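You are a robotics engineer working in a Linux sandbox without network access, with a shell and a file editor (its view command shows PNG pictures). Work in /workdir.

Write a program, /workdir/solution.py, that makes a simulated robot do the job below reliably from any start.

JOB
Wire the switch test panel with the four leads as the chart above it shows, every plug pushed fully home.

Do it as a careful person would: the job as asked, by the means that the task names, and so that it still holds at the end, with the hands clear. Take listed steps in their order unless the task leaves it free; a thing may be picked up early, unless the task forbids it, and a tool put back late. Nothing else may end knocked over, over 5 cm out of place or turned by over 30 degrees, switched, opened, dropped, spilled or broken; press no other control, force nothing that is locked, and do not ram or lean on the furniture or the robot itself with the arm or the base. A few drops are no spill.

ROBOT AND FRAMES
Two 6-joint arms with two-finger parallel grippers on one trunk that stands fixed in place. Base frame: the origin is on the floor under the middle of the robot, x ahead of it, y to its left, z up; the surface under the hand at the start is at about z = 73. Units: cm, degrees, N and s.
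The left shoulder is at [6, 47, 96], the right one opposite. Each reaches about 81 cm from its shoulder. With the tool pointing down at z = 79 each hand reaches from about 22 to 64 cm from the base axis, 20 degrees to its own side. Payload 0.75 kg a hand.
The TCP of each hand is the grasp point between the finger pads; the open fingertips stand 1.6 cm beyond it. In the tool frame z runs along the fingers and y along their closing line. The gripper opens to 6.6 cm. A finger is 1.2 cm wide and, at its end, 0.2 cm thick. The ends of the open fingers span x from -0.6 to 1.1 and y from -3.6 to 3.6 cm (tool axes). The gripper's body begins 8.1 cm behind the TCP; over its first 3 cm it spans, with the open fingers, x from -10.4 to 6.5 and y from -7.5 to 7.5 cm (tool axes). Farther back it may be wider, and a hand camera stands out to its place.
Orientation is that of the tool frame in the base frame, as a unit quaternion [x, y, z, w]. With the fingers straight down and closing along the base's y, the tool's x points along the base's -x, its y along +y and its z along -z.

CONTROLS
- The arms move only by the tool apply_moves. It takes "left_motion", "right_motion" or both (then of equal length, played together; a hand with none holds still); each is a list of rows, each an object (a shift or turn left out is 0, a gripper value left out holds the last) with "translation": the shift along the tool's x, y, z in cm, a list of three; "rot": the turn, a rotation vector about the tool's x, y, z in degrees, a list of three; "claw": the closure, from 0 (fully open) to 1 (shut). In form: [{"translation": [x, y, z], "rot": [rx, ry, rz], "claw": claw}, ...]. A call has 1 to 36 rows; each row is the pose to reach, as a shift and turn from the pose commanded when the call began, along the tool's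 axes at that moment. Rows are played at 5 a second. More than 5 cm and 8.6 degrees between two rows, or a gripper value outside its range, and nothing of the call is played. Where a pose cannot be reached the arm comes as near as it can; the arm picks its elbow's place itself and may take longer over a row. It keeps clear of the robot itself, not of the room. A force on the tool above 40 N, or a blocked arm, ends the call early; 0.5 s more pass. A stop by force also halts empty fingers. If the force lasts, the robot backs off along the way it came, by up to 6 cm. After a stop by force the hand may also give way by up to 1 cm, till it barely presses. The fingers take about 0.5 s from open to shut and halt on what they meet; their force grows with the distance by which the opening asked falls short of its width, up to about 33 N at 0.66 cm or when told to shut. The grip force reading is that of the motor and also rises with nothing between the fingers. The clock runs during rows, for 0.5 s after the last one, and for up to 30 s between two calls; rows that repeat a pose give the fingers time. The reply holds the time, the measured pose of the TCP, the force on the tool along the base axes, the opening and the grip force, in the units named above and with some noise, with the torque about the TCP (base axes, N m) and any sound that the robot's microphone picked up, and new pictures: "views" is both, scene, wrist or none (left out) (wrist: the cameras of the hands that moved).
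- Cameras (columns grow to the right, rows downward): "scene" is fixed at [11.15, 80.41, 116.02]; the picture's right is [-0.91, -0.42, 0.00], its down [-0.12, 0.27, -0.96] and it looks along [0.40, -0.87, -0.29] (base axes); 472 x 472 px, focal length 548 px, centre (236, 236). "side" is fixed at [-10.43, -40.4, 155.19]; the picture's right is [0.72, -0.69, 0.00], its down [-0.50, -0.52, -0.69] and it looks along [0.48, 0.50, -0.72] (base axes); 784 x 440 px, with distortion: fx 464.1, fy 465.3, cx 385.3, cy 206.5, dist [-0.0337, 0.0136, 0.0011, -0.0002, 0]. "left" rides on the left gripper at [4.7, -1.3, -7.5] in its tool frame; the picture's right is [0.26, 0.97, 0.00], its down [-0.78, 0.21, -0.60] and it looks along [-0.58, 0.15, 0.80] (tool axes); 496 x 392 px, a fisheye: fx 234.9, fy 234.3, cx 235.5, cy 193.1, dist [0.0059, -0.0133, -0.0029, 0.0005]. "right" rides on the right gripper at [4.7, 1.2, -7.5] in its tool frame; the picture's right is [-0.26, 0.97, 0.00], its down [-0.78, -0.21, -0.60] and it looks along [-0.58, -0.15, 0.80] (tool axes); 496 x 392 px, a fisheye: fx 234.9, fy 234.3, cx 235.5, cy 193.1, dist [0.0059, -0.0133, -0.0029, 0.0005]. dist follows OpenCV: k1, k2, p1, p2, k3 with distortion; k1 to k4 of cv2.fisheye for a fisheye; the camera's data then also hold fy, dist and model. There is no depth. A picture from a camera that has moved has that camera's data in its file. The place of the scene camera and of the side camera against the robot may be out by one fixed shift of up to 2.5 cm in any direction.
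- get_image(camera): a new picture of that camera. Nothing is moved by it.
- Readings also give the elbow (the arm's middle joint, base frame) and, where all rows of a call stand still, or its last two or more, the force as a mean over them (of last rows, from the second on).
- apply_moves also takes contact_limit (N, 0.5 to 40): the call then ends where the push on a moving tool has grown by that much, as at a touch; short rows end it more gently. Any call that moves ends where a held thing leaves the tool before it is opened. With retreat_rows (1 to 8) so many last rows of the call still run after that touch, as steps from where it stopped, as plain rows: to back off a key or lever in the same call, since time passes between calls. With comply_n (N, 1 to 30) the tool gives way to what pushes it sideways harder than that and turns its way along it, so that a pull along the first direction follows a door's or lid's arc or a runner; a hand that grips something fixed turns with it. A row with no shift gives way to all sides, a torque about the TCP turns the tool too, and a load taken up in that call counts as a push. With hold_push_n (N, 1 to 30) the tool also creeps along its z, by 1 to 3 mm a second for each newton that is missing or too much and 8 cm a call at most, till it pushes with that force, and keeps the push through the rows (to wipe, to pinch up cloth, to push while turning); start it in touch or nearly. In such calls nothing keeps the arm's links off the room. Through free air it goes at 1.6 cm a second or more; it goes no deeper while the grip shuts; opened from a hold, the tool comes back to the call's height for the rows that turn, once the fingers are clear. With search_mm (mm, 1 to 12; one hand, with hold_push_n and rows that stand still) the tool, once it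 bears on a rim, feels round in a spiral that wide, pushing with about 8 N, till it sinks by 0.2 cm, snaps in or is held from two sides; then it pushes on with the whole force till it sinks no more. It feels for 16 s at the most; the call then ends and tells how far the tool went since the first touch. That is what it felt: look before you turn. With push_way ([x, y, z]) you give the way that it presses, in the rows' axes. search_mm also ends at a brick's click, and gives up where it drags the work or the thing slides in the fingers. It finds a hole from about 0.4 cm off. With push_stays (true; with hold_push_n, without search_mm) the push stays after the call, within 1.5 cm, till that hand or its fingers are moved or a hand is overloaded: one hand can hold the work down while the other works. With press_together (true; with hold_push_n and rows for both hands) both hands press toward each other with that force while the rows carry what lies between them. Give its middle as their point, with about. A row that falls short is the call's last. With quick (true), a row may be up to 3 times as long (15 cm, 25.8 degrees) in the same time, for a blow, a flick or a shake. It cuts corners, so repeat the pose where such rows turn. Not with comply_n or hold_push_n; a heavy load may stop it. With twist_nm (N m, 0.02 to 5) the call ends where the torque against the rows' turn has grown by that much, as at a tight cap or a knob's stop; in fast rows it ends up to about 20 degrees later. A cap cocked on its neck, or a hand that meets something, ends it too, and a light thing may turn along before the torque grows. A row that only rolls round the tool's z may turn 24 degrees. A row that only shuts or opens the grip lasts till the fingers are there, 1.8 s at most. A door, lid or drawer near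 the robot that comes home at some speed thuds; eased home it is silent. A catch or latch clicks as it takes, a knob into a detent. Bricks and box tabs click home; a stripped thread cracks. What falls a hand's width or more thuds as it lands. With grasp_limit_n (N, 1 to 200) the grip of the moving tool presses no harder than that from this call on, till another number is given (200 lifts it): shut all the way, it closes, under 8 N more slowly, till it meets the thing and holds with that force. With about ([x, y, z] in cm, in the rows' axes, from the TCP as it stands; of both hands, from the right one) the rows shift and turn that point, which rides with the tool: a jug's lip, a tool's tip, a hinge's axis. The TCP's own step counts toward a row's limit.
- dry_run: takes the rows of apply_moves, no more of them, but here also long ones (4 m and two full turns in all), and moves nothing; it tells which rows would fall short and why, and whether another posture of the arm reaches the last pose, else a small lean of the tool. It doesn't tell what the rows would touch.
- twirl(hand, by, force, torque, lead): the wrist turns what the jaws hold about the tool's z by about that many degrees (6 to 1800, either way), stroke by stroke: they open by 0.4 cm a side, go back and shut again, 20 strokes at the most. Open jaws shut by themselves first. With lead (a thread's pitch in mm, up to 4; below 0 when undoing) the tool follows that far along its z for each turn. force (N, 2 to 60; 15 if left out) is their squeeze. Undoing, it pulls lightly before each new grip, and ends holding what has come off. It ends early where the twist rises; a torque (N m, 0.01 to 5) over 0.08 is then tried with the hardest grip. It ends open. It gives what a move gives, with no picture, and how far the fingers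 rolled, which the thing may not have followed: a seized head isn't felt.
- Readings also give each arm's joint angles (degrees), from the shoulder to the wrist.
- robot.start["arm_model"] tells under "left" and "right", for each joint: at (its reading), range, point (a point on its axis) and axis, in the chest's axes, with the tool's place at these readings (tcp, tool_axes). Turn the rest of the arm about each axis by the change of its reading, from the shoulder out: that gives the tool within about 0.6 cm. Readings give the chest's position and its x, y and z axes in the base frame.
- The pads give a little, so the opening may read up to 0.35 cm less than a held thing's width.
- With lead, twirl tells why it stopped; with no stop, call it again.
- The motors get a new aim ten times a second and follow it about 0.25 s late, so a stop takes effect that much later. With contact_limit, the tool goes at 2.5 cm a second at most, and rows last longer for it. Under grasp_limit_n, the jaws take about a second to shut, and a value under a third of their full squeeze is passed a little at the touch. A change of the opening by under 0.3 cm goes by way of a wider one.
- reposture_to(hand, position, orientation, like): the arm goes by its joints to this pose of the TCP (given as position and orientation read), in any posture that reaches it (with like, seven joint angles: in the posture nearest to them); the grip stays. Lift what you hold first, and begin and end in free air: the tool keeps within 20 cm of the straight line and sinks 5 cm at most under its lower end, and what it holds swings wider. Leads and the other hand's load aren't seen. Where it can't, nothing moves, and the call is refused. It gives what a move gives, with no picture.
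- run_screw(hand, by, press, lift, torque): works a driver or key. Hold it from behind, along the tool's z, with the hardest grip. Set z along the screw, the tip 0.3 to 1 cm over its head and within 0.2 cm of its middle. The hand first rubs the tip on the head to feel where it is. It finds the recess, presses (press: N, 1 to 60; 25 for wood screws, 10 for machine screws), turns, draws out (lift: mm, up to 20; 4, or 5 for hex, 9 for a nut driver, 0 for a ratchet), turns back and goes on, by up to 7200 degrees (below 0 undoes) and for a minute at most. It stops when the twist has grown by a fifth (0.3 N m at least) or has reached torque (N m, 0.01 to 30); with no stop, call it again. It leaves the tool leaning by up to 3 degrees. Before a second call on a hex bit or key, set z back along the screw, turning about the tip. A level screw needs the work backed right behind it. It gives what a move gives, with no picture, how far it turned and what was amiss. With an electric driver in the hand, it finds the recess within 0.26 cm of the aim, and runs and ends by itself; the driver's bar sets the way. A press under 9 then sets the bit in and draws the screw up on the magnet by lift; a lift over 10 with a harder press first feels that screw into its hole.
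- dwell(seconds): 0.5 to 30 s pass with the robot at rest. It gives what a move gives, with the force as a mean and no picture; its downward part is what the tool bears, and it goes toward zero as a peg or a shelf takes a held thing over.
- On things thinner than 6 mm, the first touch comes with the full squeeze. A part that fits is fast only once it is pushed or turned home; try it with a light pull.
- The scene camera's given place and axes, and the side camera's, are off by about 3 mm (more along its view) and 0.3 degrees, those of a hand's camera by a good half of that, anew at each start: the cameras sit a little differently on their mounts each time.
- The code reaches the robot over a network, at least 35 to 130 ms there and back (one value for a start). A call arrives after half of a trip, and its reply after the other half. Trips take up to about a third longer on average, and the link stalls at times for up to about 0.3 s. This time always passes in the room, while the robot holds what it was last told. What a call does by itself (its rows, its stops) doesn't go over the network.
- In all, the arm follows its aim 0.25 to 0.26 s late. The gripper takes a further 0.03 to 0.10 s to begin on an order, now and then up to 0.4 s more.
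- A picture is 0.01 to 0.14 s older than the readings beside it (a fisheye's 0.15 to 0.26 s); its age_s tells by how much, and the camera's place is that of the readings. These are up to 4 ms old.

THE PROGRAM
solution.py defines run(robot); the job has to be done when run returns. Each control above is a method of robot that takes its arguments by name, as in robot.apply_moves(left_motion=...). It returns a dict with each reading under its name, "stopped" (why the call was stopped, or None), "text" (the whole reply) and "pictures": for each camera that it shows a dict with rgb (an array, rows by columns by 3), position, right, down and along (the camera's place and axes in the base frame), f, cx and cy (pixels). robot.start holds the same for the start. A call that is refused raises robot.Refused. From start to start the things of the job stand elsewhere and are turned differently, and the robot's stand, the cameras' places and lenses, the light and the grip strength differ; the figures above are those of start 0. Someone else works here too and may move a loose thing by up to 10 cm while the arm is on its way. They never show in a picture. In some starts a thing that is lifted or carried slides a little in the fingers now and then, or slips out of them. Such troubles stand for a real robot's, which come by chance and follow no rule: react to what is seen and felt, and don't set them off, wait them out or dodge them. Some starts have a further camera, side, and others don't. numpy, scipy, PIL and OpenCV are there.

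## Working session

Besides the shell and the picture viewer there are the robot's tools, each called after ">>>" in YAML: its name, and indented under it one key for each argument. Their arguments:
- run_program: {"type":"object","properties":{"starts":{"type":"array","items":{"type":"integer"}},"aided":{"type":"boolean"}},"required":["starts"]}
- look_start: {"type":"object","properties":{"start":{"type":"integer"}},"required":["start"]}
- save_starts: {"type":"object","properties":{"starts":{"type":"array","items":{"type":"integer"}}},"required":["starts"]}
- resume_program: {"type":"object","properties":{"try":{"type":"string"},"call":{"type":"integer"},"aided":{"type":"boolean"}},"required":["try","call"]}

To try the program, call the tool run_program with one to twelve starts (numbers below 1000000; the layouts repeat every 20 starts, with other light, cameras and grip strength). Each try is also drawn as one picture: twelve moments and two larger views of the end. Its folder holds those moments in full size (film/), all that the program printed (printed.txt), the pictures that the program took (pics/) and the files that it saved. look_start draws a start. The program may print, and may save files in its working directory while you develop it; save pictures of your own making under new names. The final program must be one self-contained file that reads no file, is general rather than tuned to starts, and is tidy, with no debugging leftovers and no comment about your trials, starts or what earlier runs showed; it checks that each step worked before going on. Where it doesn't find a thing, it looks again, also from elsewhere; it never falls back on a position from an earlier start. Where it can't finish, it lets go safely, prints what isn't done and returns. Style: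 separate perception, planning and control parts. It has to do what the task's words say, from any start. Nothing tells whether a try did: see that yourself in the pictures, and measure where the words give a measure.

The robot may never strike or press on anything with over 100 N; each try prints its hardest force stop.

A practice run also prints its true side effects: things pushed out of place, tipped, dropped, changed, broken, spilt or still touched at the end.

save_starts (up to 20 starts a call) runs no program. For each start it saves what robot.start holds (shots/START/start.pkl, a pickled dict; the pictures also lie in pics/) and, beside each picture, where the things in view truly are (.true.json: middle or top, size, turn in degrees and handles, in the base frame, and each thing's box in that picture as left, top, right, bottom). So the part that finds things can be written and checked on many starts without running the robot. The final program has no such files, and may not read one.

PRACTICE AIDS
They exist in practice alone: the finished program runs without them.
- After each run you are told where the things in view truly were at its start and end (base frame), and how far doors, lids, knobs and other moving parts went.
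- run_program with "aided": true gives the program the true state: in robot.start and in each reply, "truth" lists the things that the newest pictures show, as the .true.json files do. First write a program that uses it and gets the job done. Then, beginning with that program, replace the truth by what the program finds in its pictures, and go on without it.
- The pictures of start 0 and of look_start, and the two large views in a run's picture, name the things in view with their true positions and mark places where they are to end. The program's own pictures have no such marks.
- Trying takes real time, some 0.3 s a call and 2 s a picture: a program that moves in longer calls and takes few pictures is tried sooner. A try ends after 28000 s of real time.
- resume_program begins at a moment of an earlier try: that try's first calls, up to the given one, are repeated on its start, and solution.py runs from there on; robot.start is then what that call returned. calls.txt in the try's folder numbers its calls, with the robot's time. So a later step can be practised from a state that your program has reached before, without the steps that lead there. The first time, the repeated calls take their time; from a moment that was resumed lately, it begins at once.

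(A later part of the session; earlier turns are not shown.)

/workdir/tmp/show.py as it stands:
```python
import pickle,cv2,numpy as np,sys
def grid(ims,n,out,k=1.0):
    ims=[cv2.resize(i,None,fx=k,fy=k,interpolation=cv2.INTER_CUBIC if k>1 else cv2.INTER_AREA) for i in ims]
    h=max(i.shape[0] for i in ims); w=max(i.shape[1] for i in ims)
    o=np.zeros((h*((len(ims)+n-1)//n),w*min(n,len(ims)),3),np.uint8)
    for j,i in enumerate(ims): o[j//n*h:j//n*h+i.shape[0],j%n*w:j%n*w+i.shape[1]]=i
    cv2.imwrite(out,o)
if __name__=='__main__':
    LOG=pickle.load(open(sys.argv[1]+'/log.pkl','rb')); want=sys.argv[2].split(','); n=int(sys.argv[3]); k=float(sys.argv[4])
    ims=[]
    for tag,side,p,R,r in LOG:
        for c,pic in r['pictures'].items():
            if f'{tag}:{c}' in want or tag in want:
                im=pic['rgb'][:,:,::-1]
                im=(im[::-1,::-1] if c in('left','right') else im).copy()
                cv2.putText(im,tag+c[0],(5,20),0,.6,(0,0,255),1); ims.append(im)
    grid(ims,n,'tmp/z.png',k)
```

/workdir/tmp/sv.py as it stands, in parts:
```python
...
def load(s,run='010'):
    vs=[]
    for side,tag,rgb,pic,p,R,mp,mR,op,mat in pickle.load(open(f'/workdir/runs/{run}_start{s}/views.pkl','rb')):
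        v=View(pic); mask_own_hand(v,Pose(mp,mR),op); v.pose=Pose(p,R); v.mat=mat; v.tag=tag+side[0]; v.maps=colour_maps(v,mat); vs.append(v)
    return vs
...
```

```bash
cd /workdir && cat src/42_handling.py src/50_job.py tmp/hook.py tmp/sh.py tmp/e11.py
```

```text
# ======================================================================================
# Control: taking, laying down and plugging in
# ======================================================================================

GRIPPED = (0.95, 1.42)
JOINT_STIFFNESS = np.array([130.0, 125.0, 220.0, 60.0, 120.0, 20.0])  # N m per radian
PUSH_STEP, MOST_PUSH, MOST_PUSH_OUTSIDE = 0.15, 17.0, 5.5
# Where the pin is tried against the socket's middle, one place after the other: (up, left).
PROBES = [(0.0, 0.0), (0.0, 0.0), (0.25, 0.0), (-0.25, 0.0), (0.0, 0.25), (0.0, -0.25), (0.5, 0.0), (-0.5, 0.0)]


def follow_plug(view, colour, plug):
    """The plug's place from a new, nearer picture."""
    seen = fit_plug(view, view.maps[colour], plug.pose, plug.covariance + drift(0.07, 1.0))
    if likeness(view, view.maps[colour], seen.pose, np.zeros((1, 2)))[0] < 0.35:
        raise Setback(f"the {colour} plug is no longer where it was")
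    return seen


def take(hand, move):
    """Pick a plug off the mat and lift it; `hand.hold` then tells how it sits in the fingers."""
    grip, colour = move.grip, move.colour
    hand.plug = move.plug
    view = hand.travel((flat(move.plug.pose) @ grip.tool).shifted(grip.rise), grip.hover, grip.opening)
    plug = joint_sighting(hand.scene.views + [view], colour, move.plug.pose)
    hand.scene.views.append(view)
    for shift in (0.3 * grip.rise, 0.4 * UP, 0.0 * UP):
        plug = follow_plug(view, colour, plug)
        view = hand.slide((flat(plug.pose) @ grip.tool).shifted(shift))
    plug = follow_plug(view, colour, plug)
    hand.scene.views = []
    hand.grip(0.0, views="wrist")
    hand.look()
    if not GRIPPED[0] < hand.opening < GRIPPED[1]:
        raise Setback(f"the fingers closed to {hand.opening:.1f} cm on the {colour} plug")
    tool = hand.pose()
    lying = flat(plug.pose)
    square = about_z(yaw_of(tool.R[:, 1] * np.sign(tool.R[:, 1] @ lying.R[:, 1])) - 90.0)
    hand.hold = tool.inverse() @ Pose(lying.p, square)
    hand.hold.p[1] = 0.0
    hand.anchor = hand.scene.anchor(colour)
    hand.slide(tool.shifted(0.7 * grip.rise))


def let_go(hand, opening=RELEASING):
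    hand.grip(opening)
    hand.hold = hand.anchor = None


def lay_down(hand, spot):
    tool = spot.shifted(0.1 * UP) @ hand.hold.inverse()
    hand.travel(tool.shifted(5.0 * UP))
    hand.slide(tool, look=False)
    let_go(hand)
    hand.slide(hand.pose().shifted(6.0 * UP), look=False)


def push(hand, home):
    """Push the held plug along its axis toward the pose `home`, in short steps that lead the soft joints.

    Gives whether it snapped in, and how far short of home its front stopped.
    """
    model, lag, force, bias = hand.model(), hand.lag(), 0.0, np.zeros(6)

    def front():
        return (model.tool(hand.q) @ hand.hold).p

    def on_axis(depth):
        return model.nearest(home.shifted([depth, 0.0, 0.0]) @ hand.hold.inverse(), hand.q)

    snapped, depth = False, front()[0]
    for _ in range(45):
        give = np.degrees(np.degrees(model.slopes(hand.q, front())[0] / 100.0) / JOINT_STIFFNESS)
        whole = hand.send([hand.kinematics.tool(on_axis(depth + PUSH_STEP) + lag + give * force + bias)])
        progress, depth = front()[0] - depth, front()[0]
        force = max(0.0, force + np.clip((PUSH_STEP - progress) / 0.08, -2.0, 2.0))
        bias += 0.4 * (on_axis(depth) - hand.q)
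        snapped = "snap" in hand.reply["text"] and depth > -1.0
        if snapped or not whole or depth > 1.0 or force > (MOST_PUSH if depth > -0.95 else MOST_PUSH_OUTSIDE):
            break
    hand.send([hand.kinematics.tool(hand.q + hand.friction.band[:, 0])] * 2)
    return snapped, -depth


def plug_in(hand, planner, colour, socket):
    """Carry the held plug to a socket, push it home and leave it there."""
    router = hand.router()
    entries = planner.entries(hand.side, hand.plug, hand.hold, socket)
    entries.sort(key=lambda entry: entry[0] + np.abs(entry[2] - hand.q)[3:].sum() / 150.0)
    roll, path = next(((roll, path) for _, roll, q in entries if (path := router.far_way(hand.q, [q]))), (0.0, None))
    hand.go(path, look=True, pace=2.5)
    for rise, aside in PROBES:
        for gap in (1.5, 0.6):
            hand.slide(at_socket(socket, roll, -PIN_LENGTH - gap, rise, aside) @ hand.hold.inverse())
        snapped, short = push(hand, at_socket(socket, roll, 0.0, rise, aside))
        if snapped:
            break
    else:
        hand.slide(entry_poses(socket, roll)[0] @ hand.hold.inverse(), look=False)
        raise Setback(f"the {colour} plug didn't go in")
    leave = entry_poses(socket, roll)[2] @ hand.hold.inverse()
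    let_go(hand)
    hand.slide(leave)
    hand.scene.filled.add(socket)


# ======================================================================================
# The job
# ======================================================================================

# Places of the left hand, mirrored for the right one, as (x, y, z, yaw, tilt).
FIRST_LOOKS = [(30.0, 16.0, 97.0, 0.0, 28.0), (28.0, 8.0, 99.0, 0.0, 24.0), (28.0, 24.0, 97.0, -15.0, 28.0),
               (32.0, 14.0, 101.0, 15.0, 20.0)]  # base frame
ASIDE = (27.0, 36.0, 99.0, 0.0, 10.0)  # base frame
POSTS = [(-24.0, 9.0, 20.0, 0.0, 18.0), (-20.0, 27.0, 22.0, 0.0, 24.0)]  # panel frame
MORE_POSTS = [(-19.0, 3.0, 15.0, -15.0, 25.0), (-17.0, 19.0, 16.0, 0.0, 8.0), (-25.0, 17.0, 18.0, 0.0, -10.0),
              (-18.0, 33.0, 18.0, 0.0, 10.0)]  # panel frame
MOST_MOVES = 45


def place_for(side, place):
    x, y, z, yaw, tilt = place
    way = 1.0 if side == "left" else -1.0
    return Pose([x, way * y, z], tool_axes(way * yaw, tilt))


class Job:
    def __init__(self, robot):
        self.scene, self.mishaps = Scene(), []
        self.hands = {side: Hand(robot, side, self.scene) for side in SIDES}
        left, right = self.hands.values()
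        left.partner, right.partner = right, left

    def find_panel(self):
        """Let each hand look until it sees the panel, and start the calibration from that."""
        fixes = {}
        for side, hand in self.hands.items():
            for place in FIRST_LOOKS:
                path = hand.kinematics.line(hand.q, place_for(side, place))
                if path is None or not hand.follow(path, opening=FULL_OPENING, rest=2, views="wrist"):
                    continue
                view = hand.picture()
                hand.mount, _ = fit_mount([hand.first_view, view], hand.mount, FULL_OPENING)
                mask_own_hand(view, hand.mount, FULL_OPENING)
                if fix := search_panel(view):
                    fixes[side] = fix
                    break
            else:
                raise Setback(f"the {side} hand's camera can't find the panel")
        calibration = Calibration({side: hand.kinematics for side, hand in self.hands.items()},
                                  {side: hand.mount for side, hand in self.hands.items()},
                                  self.hands["left"].view.reported @ fixes["left"].pose.inverse())
        for side, hand in self.hands.items():
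            hand.calibration = calibration
            calibration.update(side, hand.q, fixes[side])
        self.scene.views = [hand.look() for hand in self.hands.values()]

    def step_aside(self, hand):
        tool = hand.model().base @ place_for(hand.side, ASIDE)
        if np.linalg.norm(hand.pose().p - tool.p) > 4.0:
            hand.travel(tool, opening=FULL_OPENING, look=False)

    def look_from(self, posts):
        """Each hand in turn visits those of the posts that it can reach."""
        for hand in sorted(self.hands.values(), key=lambda hand: hand.pose().p[2]):
            for post in posts:
                tool = place_for(hand.side, post)
                if hand.router(FULL_OPENING).can_stand(tool):
                    self.scene.views.append(hand.travel(tool, opening=FULL_OPENING))
            self.step_aside(hand)

    def survey(self):
        """Bring the scene up to date, looking from more places while something is missing from it."""
        scene = self.scene
        for posts in (POSTS, MORE_POSTS):
            self.look_from(posts)
            scene.wiring = scene.wiring or read_chart(scene.views)
            if scene.wiring is None:
                continue
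            scene.loose = {colour: locate_plugs(scene.views, colour)[:len(scene.free_sockets(colour))] for colour in COLOURS}
            if all(sum(plug.score > 0.6 for plug in scene.loose[colour]) == len(scene.free_sockets(colour)) for colour in COLOURS):
                return

    def planner(self):
        return Planner({side: hand.model() for side, hand in self.hands.items()}, self.scene, self.mishaps)

    def make(self, move):
        hand = self.hands[move.grip.side]
        take(hand, move)
        if move.socket is None:
            lay_down(hand, move.spot)
        else:
            plug_in(hand, self.planner(), move.colour, move.socket)
        self.scene.loose[move.colour].remove(move.plug)

    def recover(self, hand):
        """After a setback: put down what the hand holds and get it into free air."""
        if hand.hold is not None and hand.opening > GRIPPED[0]:
            plug = flat(hand.pose() @ hand.hold)
            lay_down(hand, plug.shifted([min(0.0, -9.0 - plug.p[0]), 0.0, 0.0]))
        else:
            let_go(hand)
            hand.slide(hand.pose().shifted([-1.0, 0.0, 5.0]), look=False)

    def do(self):
        self.find_panel()
        for _ in range(MOST_MOVES):
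            self.survey()
            if len(self.scene.filled) == len(SOCKETS):
                return
            move = self.planner().next_move()
            if move is None:
                print("no move")
                return
            try:
                self.make(move)
            except Setback as setback:
                print(setback)
                self.mishaps.append(move)
                self.recover(self.hands[move.grip.side])


def run(robot):
    Job(robot).do()


# ---------------- development logging ----------------
import pickle,time,traceback,os
np.set_printoptions(precision=2,suppress=True,linewidth=200)
LOG=[]; NOTES=open('notes.txt','w'); TAG=['start']; JOB=[]; T0=time.time()
def note(*a): print('[%d]'%(len(LOG)),*a,file=NOTES,flush=True)
def rv(R): return Rotation.from_matrix(R).as_rotvec(degrees=True)
class Spy:
    def __init__(s,robot): s._r=robot; s.start=robot.start; s.Refused=robot.Refused
    def apply_moves(s,**kw):
        r=s._r.apply_moves(**kw); side='left' if 'left_motion' in kw else 'right'
        LOG.append(dict(tag=TAG[0],side=side,truth=r.get('truth'),F=r[side+'_wrist_force'],w=r[side+'_width'],n=len(LOG)+1))
        extra=[l for l in r['text'].split('\n') if not l.startswith(('left_','right_','chest','clock','left joints','right joints','stops so far'))]
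        if extra: note('   !',extra)
        return r
    def __getattr__(s,name): return getattr(s._r,name)
def wrapm(owner,name,before=None,after=None):
    f=owner[name] if isinstance(owner,dict) else getattr(owner,name)
    def g(*a,**k):
        if before: before(*a,**k)
        r=f(*a,**k)
        if after: after(r,*a,**k)
        return r
    if isinstance(owner,dict): owner[name]=g
    else: setattr(owner,name,g)
def tr(h,colour):
    T=Pose([round(h.calibration.state[0]/5)*5,round((h.calibration.state[1]-2)/5)*5+2,73])
    return [(T.into(t['centre']).round(2).tolist(),round(wrap(t['yaw']+90)),t['tilt']) for t in h.reply.get('truth') or [] if t['name']==colour+' plug']
CUR=[None]
def looked(v,h):
    P=lambda p:None if p is None else (p.p.copy(),p.R.copy())
    LOG[-1].update(pic=h.reply['pictures'][h.side],pose=P(v.pose),mount=P(h.mount),mat=h.mat,hold=P(h.hold),fix=(h.fix.dots,h.fix.lines,h.fix.score),colour=CUR[0],filled=set(h.scene.filled),partner=h.partner.balls(),q=h.q.copy())
    if not h.fix.good(): note('   poor fix',TAG[0],h.fix.dots,h.fix.lines,round(h.fix.score))
    if h.hold is not None:
        n=fit_plug(v,v.maps[CUR[0]],h.pose()@h.hold,np.diag([.3,.08,.2,2,5,1.5])**2); new=h.pose().inverse()@n.pose; B=h.pose()@h.hold
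        t=min(tr(h,CUR[0]),key=lambda t:np.linalg.norm(t[0]-B.p),default=None)
        note('   inhand',h.hold.step_to(new),round(n.score,2),'tip',B.out([1.4,0,0]),'fit-tip',n.pose.out([1.4,0,0])-B.out([1.4,0,0]),*(['true-mid',t[0]-B.out([-1.4,0,0]),t[1:]] if t else []))
wrapm(Hand,'look',after=looked)
def settag(t): return lambda *a,**k: TAG.__setitem__(0,t)
G=globals()
wrapm(Job,'survey',settag('survey'),lambda r,j: note('SCENE t=%d'%(time.time()-T0),sorted(j.scene.filled),' '.join(c+':'+' '.join('(%.1f,%.1f,%.0f|%.2f)'%(*p.middle[:2],p.yaw,p.score) for p in ps) for c,ps in j.scene.loose.items() if ps)))
def planned(m,p):
    if m is None: return note('MOVE none')
    CUR[0]=m.colour; z=m.grip.tool.R[:,2]
    note('MOVE t=%d'%(time.time()-T0),m.colour,m.plug.middle[:2],round(m.plug.yaw),m.grip.side,'tilt',round(np.degrees(np.arctan2(z[0],-z[2]))),'rev' if m.grip.tool.R[1,1]<0 else '','open',m.grip.opening,'->',m.socket if m.spot is None else (m.spot.out(PLUG_MIDDLE)[:2],round(yaw_of(m.spot.R[:,0]))))
wrapm(Planner,'next_move',after=planned)
wrapm(G,'take',settag('take'),lambda r,h,m: note('  took',h.opening,m.grip.tool.inverse().step_to(h.hold)))
wrapm(G,'follow_plug',after=lambda r,v,c,p: note('   plug',r.middle,round(r.yaw,1),round(r.score,2),round(float(likeness(v,v.maps[c],r.pose,np.zeros((1,2)))[0]),2)))
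wrapm(G,'lay_down',settag('lay'))
wrapm(G,'plug_in',settag('in'),lambda r,h,p,c,k: (lambda s: note('  seated',s.pose.p[0].round(2),round(s.score,2),[t for t in tr(h,c) if t[0][2]>3]))(seated_plug(h.view,c,k)))
wrapm(G,'push',after=lambda r,h,home: note('  push',r,'roll',rv(home.R)[0].round(),(h.pose()@h.hold).p-home.p,'q',h.q.round()))
wrapm(Job,'recover',lambda j,h: (note('SETBACK',sys.exc_info()[1]),settag('recover')()))
import sys
def run(robot):
    try: JOB.append(Job(Spy(robot))); JOB[0].do()
    except Exception: note(traceback.format_exc()); print(traceback.format_exc()[-400:])
    finally: note('END t=%d'%(time.time()-T0)); pickle.dump(LOG,open('log.pkl','wb'))
import pickle,sys
from lib import *
from show import grid
def logof(run): return pickle.load(open(f'/workdir/runs/{run}/log.pkl','rb'))
def view(e):
    v=View(e['pic']); mask_own_hand(v,Pose(*e['mount']),e['w']); v.pose=Pose(*e['pose']); mask_balls(v,e['partner']+[0,0,0,.8]); v.maps=colour_maps(v,e['mat']); return v
if __name__=='__main__':
    L=logof(sys.argv[1]); ims=[]
    for n in map(int,sys.argv[2].split(',')):
        e=[e for e in L if e['n']<=n and 'pic' in e][-1]; im=e['pic']['rgb'][::-1,::-1,::-1].copy(); cv2.putText(im,'%d %s'%(e['n'],e['tag']),(5,20),0,.6,(0,0,255),1); ims.append(im)
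    grid(ims,int(sys.argv[3]),'/workdir/tmp/z.png',float(sys.argv[4]))
def run(robot):
    import pickle
    out=[]
    arms={s:Arm(robot,s) for s in SIDES}
    def both(paths,**k):
        pass
    for s,sg in (('left',1),('right',-1)):
        a=arms[s]; K=a.kinematics
        def rec(tag): out.append((s,tag,a.q.copy(),K.nearest(a.command,a.q),a.force.copy(),a.reply['clock']))
        for x,y,z,yaw,tilt in ((32,20,92,0,10),(40,18,85,0,40),(42,-4,85,-10,42),(36,-12,84,-40,40),(27,8,85,0,35),(32,28,98,0,0)):
            p=K.line(a.q,Pose([x,sg*y,z],tool_axes(sg*yaw,tilt)))
            if p is None: print('skip',x,y); continue
            a.follow(p,rest=2); rec('far'); c=K.nearest(a.command,a.q)
            step=np.array([.15,.45,.3,.25,.25,.25])
            for d in [0,1,1,1,1,1,1,1,0,-1,-1,-1,-1,-1,-1,-1,-1,1,1,1,1,1,1,1]:
                c=c+d*step*[1,-1,1,1,1,1]; a.send([K.tool(c)]); rec(d)
    pickle.dump(out,open('hy.pkl','wb'))
```

```bash
cd /workdir/tmp && cat > hy1.py <<'E'
import pickle,numpy as np,cv2
import matplotlib
E
python3 -c "import matplotlib; print(matplotlib.__version__)"; cat show.py; cat > hy1.py <<'E'
import pickle,numpy as np
np.set_printoptions(precision=2,suppress=True,linewidth=200)
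D=pickle.load(open('/workdir/runs/012_start21/hy.pkl','rb'))
for k in (1,2):
  for s,t,q,c,F,clk in D[25*k:25*k+25]:
    print(s,t,'q',q-D[25*k][2],'lag',c-q,'F',F,round(clk,1))
E
python3 hy1.py
```

```text
import pickle,cv2,numpy as np,sys
def grid(ims,n,out,k=1.0):
    ims=[cv2.resize(i,None,fx=k,fy=k,interpolation=cv2.INTER_CUBIC if k>1 else cv2.INTER_AREA) for i in ims]
    h=max(i.shape[0] for i in ims); w=max(i.shape[1] for i in ims)
    o=np.zeros((h*((len(ims)+n-1)//n),w*min(n,len(ims)),3),np.uint8)
    for j,i in enumerate(ims): o[j//n*h:j//n*h+i.shape[0],j%n*w:j%n*w+i.shape[1]]=i
    cv2.imwrite(out,o)
if __name__=='__main__':
    LOG=pickle.load(open(sys.argv[1]+'/log.pkl','rb')); want=sys.argv[2].split(','); n=int(sys.argv[3]); k=float(sys.argv[4])
    ims=[]
    for tag,side,p,R,r in LOG:
        for c,pic in r['pictures'].items():
            if f'{tag}:{c}' in want or tag in want:
                im=pic['rgb'][:,:,::-1]
                im=(im[::-1,::-1] if c in('left','right') else im).copy()
                cv2.putText(im,tag+c[0],(5,20),0,.6,(0,0,255),1); ims.append(im)
    grid(ims,n,'tmp/z.png',k)
left far q [0. 0. 0. 0. 0. 0.] lag [ 0.25  1.18 -0.57 -1.17  0.05  0.91] F [-6.6  9.   4.1] 24.4
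left 0 q [ 0.04  0.05 -0.04 -0.18  0.05  0.18] lag [ 0.21  1.13 -0.53 -0.99  0.    0.73] F [-5.6  7.   4.5] 25.2
left 1 q [ 0.26  0.06 -0.09 -0.15  0.04  0.49] lag [ 0.14  0.67 -0.18 -0.77  0.27  0.67] F [-1.8  4.7  1.8] 26.0
left 1 q [ 0.28  0.03 -0.08  0.12  0.14  0.6 ] lag [ 0.27  0.24  0.11 -0.78  0.42  0.81] F [ 0.9  0.6 -0.6] 26.8
left 1 q [ 0.38  0.06 -0.03  0.3   0.27  0.64] lag [ 0.32 -0.23  0.35 -0.71  0.53  1.02] F [ 6.2 -6.3 -3.6] 27.6
left 1 q [ 0.67 -0.02  0.31  0.17  0.56  1.39] lag [ 0.17 -0.6   0.32 -0.34  0.49  0.52] F [ 7.1 -8.7 -4.3] 28.4
left 1 q [ 0.86 -0.05  0.61  0.42  1.04  1.63] lag [ 0.14 -1.02  0.32 -0.33  0.27  0.53] F [ 8.3 -9.6 -7.3] 29.2
left 1 q [ 1.09 -0.25  0.84  0.47  1.21  2.25] lag [ 0.06 -1.27  0.38 -0.14  0.35  0.16] F [  7.9 -10.1  -7.5] 30.0
left 1 q [ 1.24 -0.71  1.13  0.55  1.52  2.54] lag [ 0.06 -1.27  0.4   0.03  0.28  0.12] F [ 7.6 -8.8 -7. ] 30.8
left 0 q [ 1.25 -0.73  1.18  0.53  1.53  2.58] lag [ 0.04 -1.24  0.35  0.05  0.28  0.08] F [ 7.5 -9.3 -6.9] 31.6
left -1 q [ 1.25 -0.78  1.22  0.51  1.49  2.85] lag [-0.1  -0.75  0.   -0.18  0.06 -0.44] F [ 4.  -4.2 -5. ] 32.4
left -1 q [ 1.22 -0.8   1.24  0.48  1.43  2.38] lag [-0.22 -0.27 -0.32 -0.4  -0.13 -0.22] F [-2.9  0.6 -2.3] 33.2
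left -1 q [ 1.07 -0.76  1.09  0.63  1.49  2.04] lag [-0.22  0.14 -0.46 -0.8  -0.44 -0.13] F [-5.6  2.8 -0.6] 34.0
left -1 q [ 0.86 -0.78  0.9  -0.1   0.97  1.98] lag [-0.16  0.6  -0.57 -0.32 -0.16 -0.32] F [-6.3  5.8  3. ] 34.8
left -1 q [ 0.81 -0.71  0.64 -0.38  0.8   1.94] lag [-0.26  0.99 -0.61 -0.29 -0.25 -0.52] F [-8.1  7.9  4.1] 35.6
left -1 q [ 0.51 -0.17  0.09 -0.35  0.43  0.89] lag [-0.12  0.9  -0.36 -0.57 -0.13  0.27] F [-8.   7.7  2.8] 36.4
left -1 q [ 0.35  0.21 -0.26 -0.29  0.23  0.26] lag [-0.1   0.97 -0.31 -0.88 -0.18  0.65] F [-7.4  9.2  3.8] 37.2
left -1 q [ 0.24  0.67 -0.55 -0.58  0.05  0.4 ] lag [-0.14  0.95 -0.33 -0.84 -0.25  0.26] F [-6.1  5.7  4.5] 38.0
left 1 q [ 0.19  0.75 -0.61 -0.91 -0.16  0.72] lag [ 0.06  0.43  0.03 -0.26  0.21  0.19] F [ 0.7 -1.8  0.4] 38.8
left 1 q [ 0.29  0.69 -0.54 -0.89 -0.09  1.16] lag [ 0.1   0.03  0.26 -0.02  0.39  0.01] F [ 5.3 -4.  -1.3] 39.6
left 1 q [ 0.49  0.67 -0.31 -0.76  0.2   1.44] lag [ 0.06 -0.39  0.34  0.09  0.35 -0.02] F [ 5.6 -5.2 -3. ] 40.5
left 1 q [ 0.51  0.63 -0.27  0.13  0.49  1.19] lag [ 0.18 -0.8   0.6  -0.55  0.32  0.47] F [ 6.6 -7.3 -4.9] 41.4
left 1 q [0.51 0.58 0.15 0.78 0.47 1.09] lag [ 0.34 -1.21  0.48 -0.95  0.59  0.82] F [ 7.8 -8.4 -6.3] 42.4
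left 1 q [0.83 0.1  0.44 0.62 1.03 1.54] lag [ 0.17 -1.17  0.49 -0.54  0.27  0.62] F [ 9.1 -9.8 -7.8] 43.2
left 1 q [ 0.99 -0.33  0.69  0.91  1.22  1.7 ] lag [ 0.15 -1.19  0.54 -0.58  0.34  0.71] F [ 7.9 -9.4 -6.9] 44.0
left far q [0. 0. 0. 0. 0. 0.] lag [ 0.22  1.02 -1.21  0.2   0.37 -0.36] F [-7.9 18.8  2. ] 46.7
left 0 q [-0.01 -0.07  0.13 -0.07 -0.21 -0.  ] lag [ 0.23  1.08 -1.34  0.27  0.58 -0.36] F [-8.  16.9  2.6] 47.5
left 1 q [ 0.02 -0.01 -0.44  1.03  0.44 -0.4 ] lag [ 0.35  0.57 -0.47 -0.58  0.18  0.29] F [-8.1 17.5  1.9] 48.4
left 1 q [ 0.24 -0.06 -0.32  0.97  0.6  -0.3 ] lag [ 0.27  0.17 -0.28 -0.27  0.26  0.44] F [-0.9  5.6  0.8] 49.2
left 1 q [ 0.41  0.01 -0.47  1.38  1.35 -0.3 ] lag [ 0.25 -0.34  0.16 -0.43 -0.23  0.69] F [-1.4  5.1 -0.8] 50.0
left 1 q [ 0.61  0.04 -0.54  1.39  1.56  0.29] lag [ 0.21 -0.82  0.53 -0.19 -0.19  0.35] F [ 5.6 -9.7 -2.4] 50.8
left 1 q [ 0.78 -0.09 -0.07  1.33  1.4   0.54] lag [ 0.19 -1.14  0.36  0.13  0.22  0.35] F [  6.9 -12.5  -3.7] 51.6
left 1 q [ 1.01 -0.02 -0.18  1.71  2.08  0.78] lag [ 0.11 -1.67  0.77 -0.01 -0.21  0.36] F [  6.7 -16.   -5. ] 52.4
left 1 q [ 1.01 -0.05  0.    2.42  2.26  0.74] lag [ 0.26 -2.08  0.89 -0.47 -0.15  0.65] F [  7.4 -16.5  -6.2] 53.2
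left 0 q [ 1.02 -0.09  0.07  2.4   2.25  0.78] lag [ 0.25 -2.04  0.82 -0.45 -0.13  0.61] F [  7.4 -15.7  -5.5] 54.0
left -1 q [ 1.02 -0.1   0.22  2.17  1.93  1.07] lag [ 0.1  -1.58  0.38 -0.46 -0.06  0.07] F [  7.  -18.3  -2.8] 54.8
left -1 q [ 1.04 -0.09  0.23  1.99  1.93  0.57] lag [-0.07 -1.14  0.07 -0.54 -0.31  0.32] F [-3.4  5.4 -3.4] 55.6
left -1 q [ 0.8  -0.19  0.23  1.65  1.59  0.26] lag [ 0.01 -0.6  -0.24 -0.45 -0.22  0.38] F [-0.7  0.9 -1.4] 56.4
left -1 q [ 0.74 -0.13  0.14  1.34  1.59  0.49] lag [-0.08 -0.2  -0.45 -0.39 -0.47 -0.1 ] F [-6.   9.1  0.3] 57.2
left -1 q [ 0.53 -0.17 -0.04  1.19  1.26  0.41] lag [-0.02  0.28 -0.57 -0.49 -0.39 -0.27] F [-6.5 13.8  0.8] 58.0
left -1 q [ 0.37 -0.17 -0.51  1.13  0.83 -0.33] lag [ 0.    0.74 -0.39 -0.68 -0.21  0.22] F [-6.6 11.3  3.5] 58.8
left -1 q [ 0.34  0.33 -0.68  0.31  0.65 -0.33] lag [-0.12  0.69 -0.53 -0.1  -0.28 -0.03] F [-8.  14.8  3.2] 59.6
left -1 q [ 0.16  0.65 -0.97  0.14  0.47 -0.71] lag [-0.09  0.81 -0.54 -0.19 -0.35  0.1 ] F [-9.3 17.8  3.1] 60.4
left 1 q [ 0.13  0.71 -1.13  0.4   0.54 -0.94] lag [ 0.09  0.3  -0.07 -0.2  -0.18  0.58] F [-2.6  5.4  1.9] 61.2
left 1 q [ 0.2   0.66 -1.04  0.48  0.58 -0.55] lag [ 0.17 -0.1   0.13 -0.02  0.04  0.44] F [-0.2  2.1  0.3] 62.0
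left 1 q [ 0.44  0.67 -0.97  0.54  1.04 -0.12] lag [ 0.08 -0.55  0.36  0.16 -0.17  0.26] F [ 0.9  0.1 -0.4] 62.8
left 1 q [ 0.46  0.69 -1.07  1.33  1.32 -0.19] lag [ 0.21 -1.02  0.76 -0.38 -0.21  0.58] F [ 3.7 -6.6 -2.8] 63.6
left 1 q [ 0.66  0.63 -0.81  1.36  1.5  -0.12] lag [ 0.16 -1.41  0.8  -0.16 -0.13  0.76] F [  8.  -14.8  -4.1] 64.4
left 1 q [ 0.76  0.7  -0.22  1.83  1.58  0.51] lag [ 0.2  -1.94  0.52 -0.38  0.04  0.38] F [  8.4 -17.7  -5.3] 65.2
left 1 q [0.88 0.31 0.36 1.9  1.46 0.82] lag [ 0.24 -1.99  0.23 -0.19  0.41  0.32] F [  9.8 -18.3  -6. ] 66.0Traceback (most recent call last):
  File "<string>", line 1, in <module>
    import matplotlib; print(matplotlib.__version__)
    ^^^^^^^^^^^^^^^^^
ModuleNotFoundError: No module named 'matplotlib'
```

```bash
cd /workdir && cut -c1-220 runs/011_start24/notes.txt | head -170
```

```text
[8] SCENE t=30 [] red:(-14.7,-3.8,17|0.95) (-12.7,-10.3,17|0.95) yellow:(-14.1,19.7,5|0.97) (-14.7,26.5,6|0.96) blue:(-13.0,-14.4,7|0.97) (-12.1,-21.2,8|0.93) black:(-9.3,7.6,-15|0.89) (-11.1,1.0,-16|0.86)
[8] MOVE t=31 yellow [-14.11  19.71] 5 left tilt 40  open 3.2 -> (array([-8., 30.]), 0)
[9]    plug [-14.07  19.71   0.68] 5.7 0.91 0.97
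[10]    plug [-14.01  19.72   0.67] 6.1 0.83 0.82
[11]    plug [-13.98  19.74   0.67] 6.2 0.79 0.73
[12]    plug [-13.99  19.75   0.68] 6.3 0.76 0.73
[13]    poor fix take 0 13 8
[14]    inhand [ 0.1   0.01  0.01  0.03  0.59 -0.27] 0.6 tip [-13.04  19.82   5.98] fit-tip [0.1  0.02 0.  ] true-mid [-0.27 -0.03 -0.25] (7, 92)
[14]   took 1.17 [-0.04  0.   -0.01 -0.06  0.22  0.  ]
[15]    inhand [ 0.1   0.01  0.01  0.03  0.56 -0.28] 0.6 tip [-5.14 30.1   5.25] fit-tip [ 0.1   0.01 -0.  ] true-mid [-0.16 -0.09  0.11] (1, 91)
[24] SCENE t=102 [] red:(-12.8,-10.4,16|0.94) (-14.7,-3.8,17|0.94) yellow:(-12.2,26.7,-67|0.87) (-8.1,29.7,-1|0.85) blue:(-13.0,-14.5,7|0.96) (-12.1,-21.2,8|0.90) black:(-9.2,7.6,-15|0.87) (-11.1,1.0,-17|0.85)
[24] MOVE t=103 yellow [-12.24  26.7 ] -67 left tilt 33  open 3.2 -> (array([-20.5,  20. ]), -60)
[25]    plug [-12.3   26.6    0.83] -65.2 0.85 0.99
[26]    plug [-12.35  26.59   0.77] -64.9 0.9 0.98
[27]    plug [-12.37  26.58   0.74] -64.5 0.83 1.0
[28]    plug [-12.37  26.58   0.73] -64.3 0.82 1.0
[30]    inhand [ 0.21  0.01  0.02  0.27  0.03 -0.37] 0.82 tip [-11.87  25.43   6.05] fit-tip [ 0.1  -0.19  0.02] true-mid [-0.   -0.05  0.04] (-65, 90)
[30]   took 1.21 [-0.23  0.   -0.16 -0.11  0.35  0.  ]
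[31]    inhand [ 0.22  0.01  0.12  0.36 -1.26 -0.29] 0.8 tip [-18.66  17.28   5.99] fit-tip [ 0.11 -0.19  0.15] true-mid [ 0.05  0.08 -0.08] (-61, 91)
[40] SCENE t=169 [] red:(-14.7,-3.8,17|0.95) (-12.8,-10.3,17|0.95) yellow:(-15.6,29.1,3|0.95) (-20.6,20.4,-62|0.95) blue:(-13.0,-14.5,7|0.96) (-12.1,-21.2,7|0.90) black:(-9.2,7.6,-15|0.87) (-11.1,1.0,-16|0.86)
[40] MOVE t=170 red [-14.73  -3.82] 17 left tilt 33  open 3.2 -> 0
[41]    plug [-14.7   -3.68   0.67] 17.2 0.9 0.98
[42]    plug [-14.67  -3.65   0.63] 17.3 0.86 0.95
[43]    plug [-14.64  -3.61   0.58] 17.2 0.81 0.91
[44]    plug [-14.6   -3.58   0.56] 16.9 0.8 0.89
[46]    inhand [ 0.08  0.03  0.    0.14 -0.63 -0.47] 0.65 tip [-13.36  -3.11   5.17] fit-tip [0.07 0.04 0.02] true-mid [-0.17 -0.17  0.01] (17, 90)
[46]   took 1.18 [-0.14  0.    0.06  0.13  0.26 -0.  ]
[47]    inhand [ 0.05  0.02  0.05  0.12 -1.55 -0.24] 0.79 tip [-3.21 24.59  7.5 ] fit-tip [0.05 0.02 0.09] true-mid [-0.19  0.01  0.02] (0, 91)
[48]    poor fix in 0 14 8
[48]    inhand [ 0.07  0.02  0.04  0.16 -1.35 -0.27] 0.87 tip [-1.54 24.99  4.9 ] fit-tip [0.07 0.02 0.07] true-mid [-0.16 -0.09  0.1 ] (0, 91)
[49]    poor fix in 0 16 9
[49]    inhand [ 0.07  0.02  0.05  0.18 -1.48 -0.41] 0.81 tip [-0.68 25.07  4.84] fit-tip [0.07 0.01 0.08] true-mid [-0.22 -0.05  0.04] (0, 90)
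[67]    ! ['heard: snap']
[68]   push (np.True_, np.float64(-0.12996157398778707)) roll 0.0 [0.16 0.01 0.05] q [ 29.  32. 107. 125. -20. -98.]
[70]   seated 0.17 0.97 [([-1.4, 25.0, 5.0], 0, 89)]
[76] SCENE t=281 [0] red:(-14.0,-0.0,-85|0.82) yellow:(-15.6,29.1,3|0.95) (-20.6,20.4,-62|0.95) blue:(-13.0,-14.4,7|0.96) (-12.1,-21.2,7|0.89) black:(-9.2,7.6,-15|0.86) (-11.1,1.0,-20|0.71)
[76] MOVE t=282 red [-14.01  -0.04] -85 right tilt -40 rev open 1.9 -> (array([-18. ,   2.5]), -60)
[77]    plug [-14.22  -0.15   0.99] -81.7 0.74 0.94
[78]    poor fix take 0 11 5
[78]    plug [-14.17  -0.18   0.99] -81.6 0.73 0.93
[79]    poor fix take 0 11 7
[79]    plug [-14.15  -0.18   0.95] -81.8 0.75 0.81
[80]    poor fix take 0 9 5
[80]    plug [-14.16  -0.17   0.92] -82.0 0.73 0.74
[81]    poor fix take 0 10 6
[82]    poor fix take 0 23 13
[82]    inhand [-0.14  0.03  0.16  0.29  2.54  0.41] 0.53 tip [-13.79  -5.34   5.12] fit-tip [0.02 0.15 0.09] true-mid [-0.03 -0.13  0.2 ] (-84, 86)
[82]   took 1.34 [ 0.04 -0.    0.08 -0.41 -0.16 -0.  ]
[83]    inhand [-0.14  0.03  0.16  0.29  2.91  0.41] 0.55 tip [-16.37  -0.29   5.44] fit-tip [-0.04  0.14  0.09] true-mid [ 0.09 -0.03  0.29] (-61, 86)
[92] SCENE t=355 [0] red:(-17.5,2.9,-92|0.89) yellow:(-20.6,20.4,-61|0.95) (-15.6,29.1,3|0.95) blue:(-13.0,-14.4,7|0.96) (-12.1,-21.2,8|0.93) black:(-9.2,7.6,-16|0.87) (-10.6,1.0,-21|0.86)
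[92] MOVE t=355 red [-17.52   2.85] -92 left tilt 40  open 3.2 -> 1
[93]    plug [-17.77   2.79   1.13] -92.2 0.81 0.98
[94]    poor fix take 1 9 8
[94]    plug [-17.76   2.73   1.11] -92.4 0.83 1.0
[95]    poor fix take 0 3 1
[95]    plug [-17.77   2.65   1.06] -92.4 0.83 0.98
[96]    poor fix take 0 2 -1
[96]    plug [-17.72   2.59   1.03] -92.6 0.77 0.97
[97]    poor fix take 0 9 3
[98]    inhand [ 0.16  0.02  0.3   0.15  0.55 -0.47] 0.93 tip [-17.56   1.63   5.49] fit-tip [ 0.   -0.16  0.29] true-mid [0.04 0.28 0.4 ] (-93, 89)
[98]   took 1.17 [-0.12  0.   -0.1  -0.57  0.33  0.  ]
[99]    inhand [ 0.16  0.03  0.29  0.18  0.64 -0.65] 0.91 tip [-3.34 16.04  6.94] fit-tip [0.16 0.09 0.27] true-mid [-0.16  0.07  0.35] (0, 89)
[100]    inhand [ 0.14  0.03  0.31  0.17  0.31 -0.67] 0.83 tip [-1.52 15.61  4.83] fit-tip [0.14 0.09 0.29] true-mid [-0.18  0.1   0.34] (0, 89)
[101]    inhand [ 0.14  0.03  0.32  0.17  0.2  -0.64] 0.76 tip [-0.69 15.52  4.89] fit-tip [0.14 0.09 0.3 ] true-mid [-0.21  0.07  0.4 ] (0, 89)
[111]   push (False, np.float64(1.1182848886927506)) roll -15.0 [-1.19 -0.13 -0.17] q [ 38.  35. 106. -95.  13. 135.]
[112]    inhand [ 0.16  0.03  0.3   0.18  0.2  -0.56] 0.81 tip [-1.44 15.61  5.02] fit-tip [0.16 0.09 0.29] true-mid [-0.16  0.08  0.39] (0, 90)
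[113]    inhand [ 0.15  0.03  0.32  0.18 -0.11 -0.56] 0.77 tip [-0.74 15.58  4.84] fit-tip [0.15 0.09 0.31] true-mid [-0.16  0.1   0.46] (0, 89)
[124]   push (False, np.float64(1.1675876342618268)) roll -15.0 [-1.22 -0.18 -0.2 ] q [ 38.  35. 106. -94.  13. 135.]
[125]    inhand [ 0.16  0.03  0.31  0.19  0.02 -0.53] 0.78 tip [-1.38 15.47  5.29] fit-tip [0.16 0.09 0.3 ] true-mid [-0.22  0.13  0.4 ] (0, 90)
[126]    inhand [ 0.15  0.03  0.32  0.17 -0.15 -0.45] 0.88 tip [-0.58 15.62  5.19] fit-tip [0.15 0.1  0.31] true-mid [-0.22  0.08  0.4 ] (0, 90)
[135]   push (False, np.float64(1.1692451081650028)) roll -15.0 [-1.19  0.08 -0.07] q [ 37.  34. 106. -92.  13. 133.]
[136]    inhand [ 0.15  0.03  0.32  0.18 -0.08 -0.56] 0.8 tip [-1.58 15.35  4.76] fit-tip [0.15 0.1  0.31] true-mid [-0.22  0.05  0.44] (0, 90)
[137]    inhand [ 0.15  0.03  0.32  0.18 -0.08 -0.5 ] 0.78 tip [-0.69 15.5   4.7 ] fit-tip [0.15 0.1  0.31] true-mid [-0.21  0.11  0.4 ] (0, 90)
[161]    ! ['heard: snap']
[162]   push (np.True_, np.float64(-0.13206135289180043)) roll -15.0 [0.15 0.02 0.01] q [ 37.  36. 103. -90.  13. 130.]
[164]   seated 0.17 0.97 [([-1.4, 25.0, 5.0], 0, 90), ([-1.4, 15.5, 5.0], 0, 90)]
[170] SCENE t=537 [0, 1] yellow:(-15.6,29.1,3|0.95) (-20.6,20.4,-62|0.95) blue:(-13.0,-14.5,7|0.96) (-12.1,-21.2,7|0.89) black:(-9.2,7.6,-16|0.88) (-11.4,0.9,-23|0.84)
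[170] MOVE t=538 blue [-12.98 -14.47] 7 right tilt 40  open 3.2 -> (array([-10.5, -10. ]), 0)
[171]    plug [-12.95 -14.42   0.72] 7.3 0.94 0.99
[172]    plug [-12.89 -14.43   0.67] 7.1 0.8 0.94
[173]    plug [-12.9  -14.43   0.7 ] 6.7 0.84 0.91
[174]    plug [-12.92 -14.42   0.7 ] 6.3 0.83 0.84
[176]    inhand [ 0.09  0.01  0.02 -0.17  1.46  0.44] 0.96 tip [-12.04 -14.6    5.6 ] fit-tip [ 0.08  0.03 -0.02] true-mid [-0.08 -0.08 -0.02] (6, 90)
[176]   took 1.17 [ 0.04  0.    0.11 -0.04  0.11  0.  ]
[177]    inhand [ 0.09  0.    0.01 -0.17  1.75  0.43] 0.97 tip [-7.5  -9.98  5.36] fit-tip [ 0.09  0.01 -0.03] true-mid [-0.1  -0.02  0.02] (0, 90)
[186] SCENE t=597 [0, 1] yellow:(-15.6,29.1,3|0.95) (-20.6,20.4,-62|0.95) blue:(-10.5,-10.1,0|0.94) (-11.9,-21.0,-14|0.90) black:(-9.3,7.6,-16|0.88) (-11.5,0.9,-24|0.84)
[186] MOVE t=599 blue [-11.95 -21.05] -14 right tilt 40  open 3.2 -> (array([-10.5, -30. ]), -40)
[187]    plug [-12.   -21.02   0.77] -13.4 0.95 0.97
[188]    plug [-11.92 -21.06   0.71] -13.5 0.84 0.94
[189]    plug [-11.89 -21.07   0.69] -14.0 0.83 0.95
[190]    plug [-11.91 -21.07   0.67] -14.3 0.79 0.93
[192]    inhand [ 0.06  0.   -0.03 -0.13  1.92  0.42] 0.97 tip [-11.01 -21.36   6.13] fit-tip [ 0.06 -0.   -0.08] true-mid [-0.07 -0.01 -0.05] (-14, 90)
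[192]   took 1.16 [-0.02  0.    0.08 -0.23  0.04  0.  ]
[193]    poor fix lay 0 19 10
[193]    inhand [ 0.12  0.   -0.08 -0.17  2.42  0.56] 0.83 tip [ -8.11 -31.81   5.72] fit-tip [ 0.1  -0.07 -0.14] true-mid [-0.13 -0.08 -0.03] (-39, 90)
[202] SCENE t=658 [0, 1] yellow:(-15.6,29.1,3|0.96) (-20.6,20.4,-62|0.95) blue:(-10.2,-10.4,26|0.95) (-10.7,-30.0,-38|0.91) black:(-9.3,7.6,-16|0.88) (-11.5,0.9,-24|0.84)
[202] MOVE t=659 black [-11.49   0.92] -24 left tilt 40  open 3.2 -> (array([-18. ,  -7.5]), -20)
[203]    plug [-11.44   0.94   0.63] -22.7 0.69 0.78
[204]    plug [-11.42   0.94   0.65] -22.9 0.79 0.9
[205]    plug [-11.36   0.92   0.61] -22.7 0.71 0.91
[206]    plug [-11.29   0.89   0.59] -22.6 0.73 0.91
[208]    inhand [ 0.2   0.01  0.33  0.02  0.44 -0.15] 0.89 tip [-10.32   0.79   5.14] fit-tip [ 0.19 -0.08  0.31] true-mid [-0.11 -0.01  0.02] (-23, 89)
[208]   took 1.17 [-0.26  0.   -0.41 -0.66  0.59  0.  ]
[209]    inhand [ 0.22  0.01  0.31  0.14  0.61 -0.26] 0.78 tip [-15.05  -8.43   5.36] fit-tip [ 0.21 -0.08  0.29] true-mid [-0.33 -0.24  0.23] (-20, 90)
[218] SCENE t=720 [0, 1] yellow:(-15.6,29.1,3|0.95) (-20.6,20.5,-62|0.95) blue:(-10.2,-10.4,26|0.94) (-10.7,-30.0,-38|0.91) black:(-9.4,7.1,5|0.91) (-18.1,-8.0,-46|0.90)
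[218] MOVE t=720 black [-18.14  -8.  ] -46 right tilt 40  open 3.2 -> 6
[219]    plug [-18.1   -7.99   0.7 ] -45.5 0.89 0.94
[220]    plug [-18.1   -8.01   0.7 ] -45.8 0.9 0.98
[221]    plug [-18.06  -8.04   0.69] -45.9 0.86 0.91
[222]    plug [-18.06  -8.09   0.69] -46.1 0.85 0.92
[223]    poor fix take 0 17 10
[224]    inhand [ 0.12 -0.01 -0.06 -0.17  1.19  0.59] 0.84 tip [-16.77  -8.51   6.08] fit-tip [ 0.08 -0.08 -0.09] true-mid [-0.2   0.08 -0.32] (-44, 91)
[224]   took 1.19 [ 0.11  0.   -0.28 -1.   -0.27 -0.  ]
[225]    inhand [ 0.01 -0.01 -0.02  0.03  0.28  0.39] 0.91 tip [ -3.45 -15.18   6.86] fit-tip [ 0.01 -0.   -0.02] true-mid [-0.05 -0.05 -0.  ] (1, 89)
[226]    inhand [-0.05  0.    0.01  0.06 -0.49  0.12] 0.79 tip [ -1.66 -15.55   4.63] fit-tip [-0.05  0.01  0.02] true-mid [-0.04 -0.03  0.06] (2, 90)
[227]    inhand [ 0.02 -0.01 -0.01  0.03  0.17  0.26] 0.72 tip [ -0.54 -15.57   4.97] fit-tip [ 0.02 -0.01 -0.02] true-mid [-0.06 -0.03  0.03] (2, 90)
[244]    ! ['heard: snap']
[245]   push (np.True_, np.float64(-0.027578094717899404)) roll -15.0 [ 0.02  0.08 -0.  ] q [ 48.  48.  78. -53.  49.  81.]
[247]   seated 0.1 0.91 [([-1.5, -15.5, 5.0], 0, 89)]
[253] SCENE t=806 [0, 1, 6] yellow:(-15.6,29.1,3|0.95) (-20.6,20.4,-62|0.94) blue:(-10.2,-10.4,26|0.94) (-10.7,-30.0,-38|0.92) black:(-9.8,4.9,64|0.90)
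[253] MOVE t=806 black [-9.78  4.92] 64 right tilt 40  open 3.2 -> 7
[254]    plug [-9.83  5.05  0.63] 61.4 0.87 0.81
[255]    plug [-9.84  5.12  0.64] 61.1 0.9 0.77
[256]    plug [-9.83  5.12  0.66] 61.2 0.78 0.81
[257]    plug [-9.83  5.13  0.67] 61.0 0.79 0.81
[259]    inhand [ 0.05 -0.02  0.16 -0.1  -0.81  0.24] 0.94 tip [-9.11  5.65  5.55] fit-tip [0.04 0.04 0.18] true-mid [-0.01 -0.22  0.12] (61, 90)
[259]   took 1.17 [-0.05  0.   -0.03 -0.15  0.12  0.  ]
[259] SETBACK the right arm has no safe way
[260]    inhand [ 0.07 -0.03  0.15 -0.17 -0.84  0.34] 0.96 tip [-9.14  5.56  5.65] fit-tip [0.06 0.05 0.17] true-mid [ 0.02 -0.22  0.14] (60, 90)
[269] SCENE t=865 [0, 1, 6] yellow:(-20.6,20.4,-62|0.95) (-15.6,29.1,3|0.95) blue:(-10.2,-10.4,26|0.95) (-10.7,-30.0,-38|0.92) black:(-10.6,2.6,65|0.87)
[269] MOVE t=865 black [-10.64   2.55] 65 right tilt 40  open 3.2 -> 7
[270]    plug [-10.67   2.76   0.58] 62.7 0.88 0.81
[271]    plug [-10.67   2.83   0.62] 62.2 0.88 0.75
[272]    plug [-10.65   2.84   0.64] 62.0 0.84 0.8
[273]    plug [-10.64   2.85   0.65] 61.9 0.82 0.81
[275]    inhand [ 0.03 -0.03  0.09 -0.09 -1.27  0.36] 0.9 tip [-10.35   3.58   5.74] fit-tip [0.03 0.02 0.12] true-mid [-0.03 -0.21  0.03] (61, 90)
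[275]   took 1.16 [-0.09  0.    0.    0.31 -0.03  0.  ]
[275] SETBACK the right arm has no safe way
[276]    inhand [ 0.02 -0.03  0.09 -0.13 -1.25  0.23] 0.84 tip [-10.33   3.57   5.71] fit-tip [0.03 0.   0.12] true-mid [ 0.05 -0.3  -0.01] (61, 90)
[285] SCENE t=927 [0, 1, 6] yellow:(-15.6,29.1,3|0.95) (-20.6,20.4,-62|0.94) blue:(-10.3,-10.4,26|0.94) (-10.7,-30.0,-38|0.91) black:(-11.5,0.5,66|0.89)
[285] MOVE t=928 black [-11.49   0.48] 66 right tilt 40  open 3.2 -> 7
[286]    plug [-11.67   0.6    0.58] 62.6 0.75 0.81
[287]    plug [-11.64   0.67   0.6 ] 62.0 0.8 0.78
[288]    plug [-11.58   0.7    0.6 ] 61.7 0.82 0.78
[289]    plug [-11.56   0.71   0.59] 61.7 0.82 0.8
[291]    inhand [-0.02 -0.04  0.1  -0.15 -2.1   0.46] 0.75 tip [-11.33   1.35   5.8 ] fit-tip [ 0.01 -0.03  0.15] true-mid [-0.07 -0.33 -0.03] (60, 89)
[291]   took 1.21 [-0.02  0.   -0.02 -1.1  -0.09 -0.  ]
[292]    inhand [-0.09 -0.03  0.03  0.   -0.8   0.64] 0.87 tip [ -3.09 -26.9    6.33] fit-tip [-0.09 -0.04  0.03] true-mid [-0.31 -0.11  0.02] (-2, 89)
[293]    inhand [-0.06 -0.04  0.   -0.03 -0.72  0.65] 0.81 tip [ -1.92 -24.79   4.9 ] fit-tip [-0.06 -0.03 -0.  ] true-mid [-0.28 -0.06  0.  ] (2, 91)
[294]    inhand [-0.06 -0.04 -0.   -0.23 -0.6   0.7 ] 0.74 tip [ -0.72 -25.15   4.69] fit-tip [-0.06 -0.03 -0.01] true-mid [-0.28 -0.04  0.01] (1, 90)
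[316]    ! ['heard: snap']
[317]   push (np.True_, np.float64(-0.18680333339541066)) roll 40.0 [0.2  0.04 0.04] q [ 20.  36. 116. -28. -28.  72.]
[319]   seated 0.34 0.81 [([-1.5, -25.0, 5.0], 0, 90), ([-1.5, -15.5, 5.0], 0, 90)]
[325] SCENE t=1033 [0, 1, 6, 7] yellow:(-15.6,29.1,3|0.95) (-20.6,20.4,-62|0.94) blue:(-10.2,-10.4,26|0.94) (-10.7,-30.0,-38|0.89)
[325] MOVE t=1033 yellow [-20.61  20.44] -62 left tilt 40  open 3.2 -> 4
[326]    plug [-20.68  20.21   0.9 ] -61.4 0.93 0.99
[327]    plug [-20.68  20.19   0.83] -61.4 0.91 0.99
[328]    plug [-20.61  20.11   0.8 ] -60.8 0.77 1.0
[329]    plug [-20.61  20.08   0.75] -60.4 0.85 1.0
[331]    inhand [ 0.1   0.01  0.14  0.09  0.38 -0.25] 0.95 tip [-20.43  19.4    5.81] fit-tip [ 0.05 -0.09  0.13] true-mid [-0.04  0.14  0.04] (-62, 90)
[331]   took 1.18 [-0.02  0.    0.05  0.17 -0.11  0.  ]
[332]    inhand [ 0.08  0.    0.15  0.1  -0.3  -0.3 ] 0.89 tip [-3.2  -3.47  6.21] fit-tip [0.08 0.03 0.15] true-mid [ 0.   -0.05  0.08] (-1, 91)
[333]    inhand [ 0.09 -0.    0.18  0.27 -0.99 -0.46] 0.8 tip [-1.53 -4.73  4.8 ] fit-tip [0.09 0.04 0.2 ] true-mid [0.03 0.03 0.18] (-1, 91)
[334]    inhand [ 0.08  0.01  0.17  0.14 -0.72 -0.27] 0.84 tip [-0.85 -4.28  4.52] fit-tip [0.08 0.05 0.18] true-mid [0.05 0.01 0.13] (0, 90)
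[344]   push (False, np.float64(1.3839997369372932)) roll -15.0 [-1.52 -0.02 -0.07] q [ 54.  57.  59. -42.  35.  91.]
[345]    inhand [ 0.09  0.01  0.17  0.07 -0.39 -0.13] 0.94 tip [-1.93 -3.95  3.45] fit-tip [0.09 0.05 0.17] true-mid [ 0.03 -0.02  0.09] (0, 90)
[346]    inhand [ 0.08  0.01  0.17  0.12 -0.78 -0.22] 0.9 tip [-0.97 -4.22  4.5 ] fit-tip [0.08 0.05 0.18] true-mid [-0.03  0.04  0.17] (0, 91)
[355]   push (False, np.float64(1.3275286685000118)) roll -15.0 [-1.4  -0.46  0.9 ] q [ 55.  56.  59. -43.  35.  92.]
[356]    inhand [ 0.08  0.01  0.21  0.31 -2.54 -0.26] 0.85 tip [-1.52 -4.26  5.12] fit-tip [0.07 0.07 0.27] true-mid [ 0.02 -0.02  0.19] (0, 93)
[357]    inhand [ 0.06  0.01  0.24  0.23 -2.71 -0.08] 0.86 tip [-0.64 -4.24  5.36] fit-tip [0.06 0.09 0.29] true-mid [0.04 0.07 0.13] (0, 93)
```

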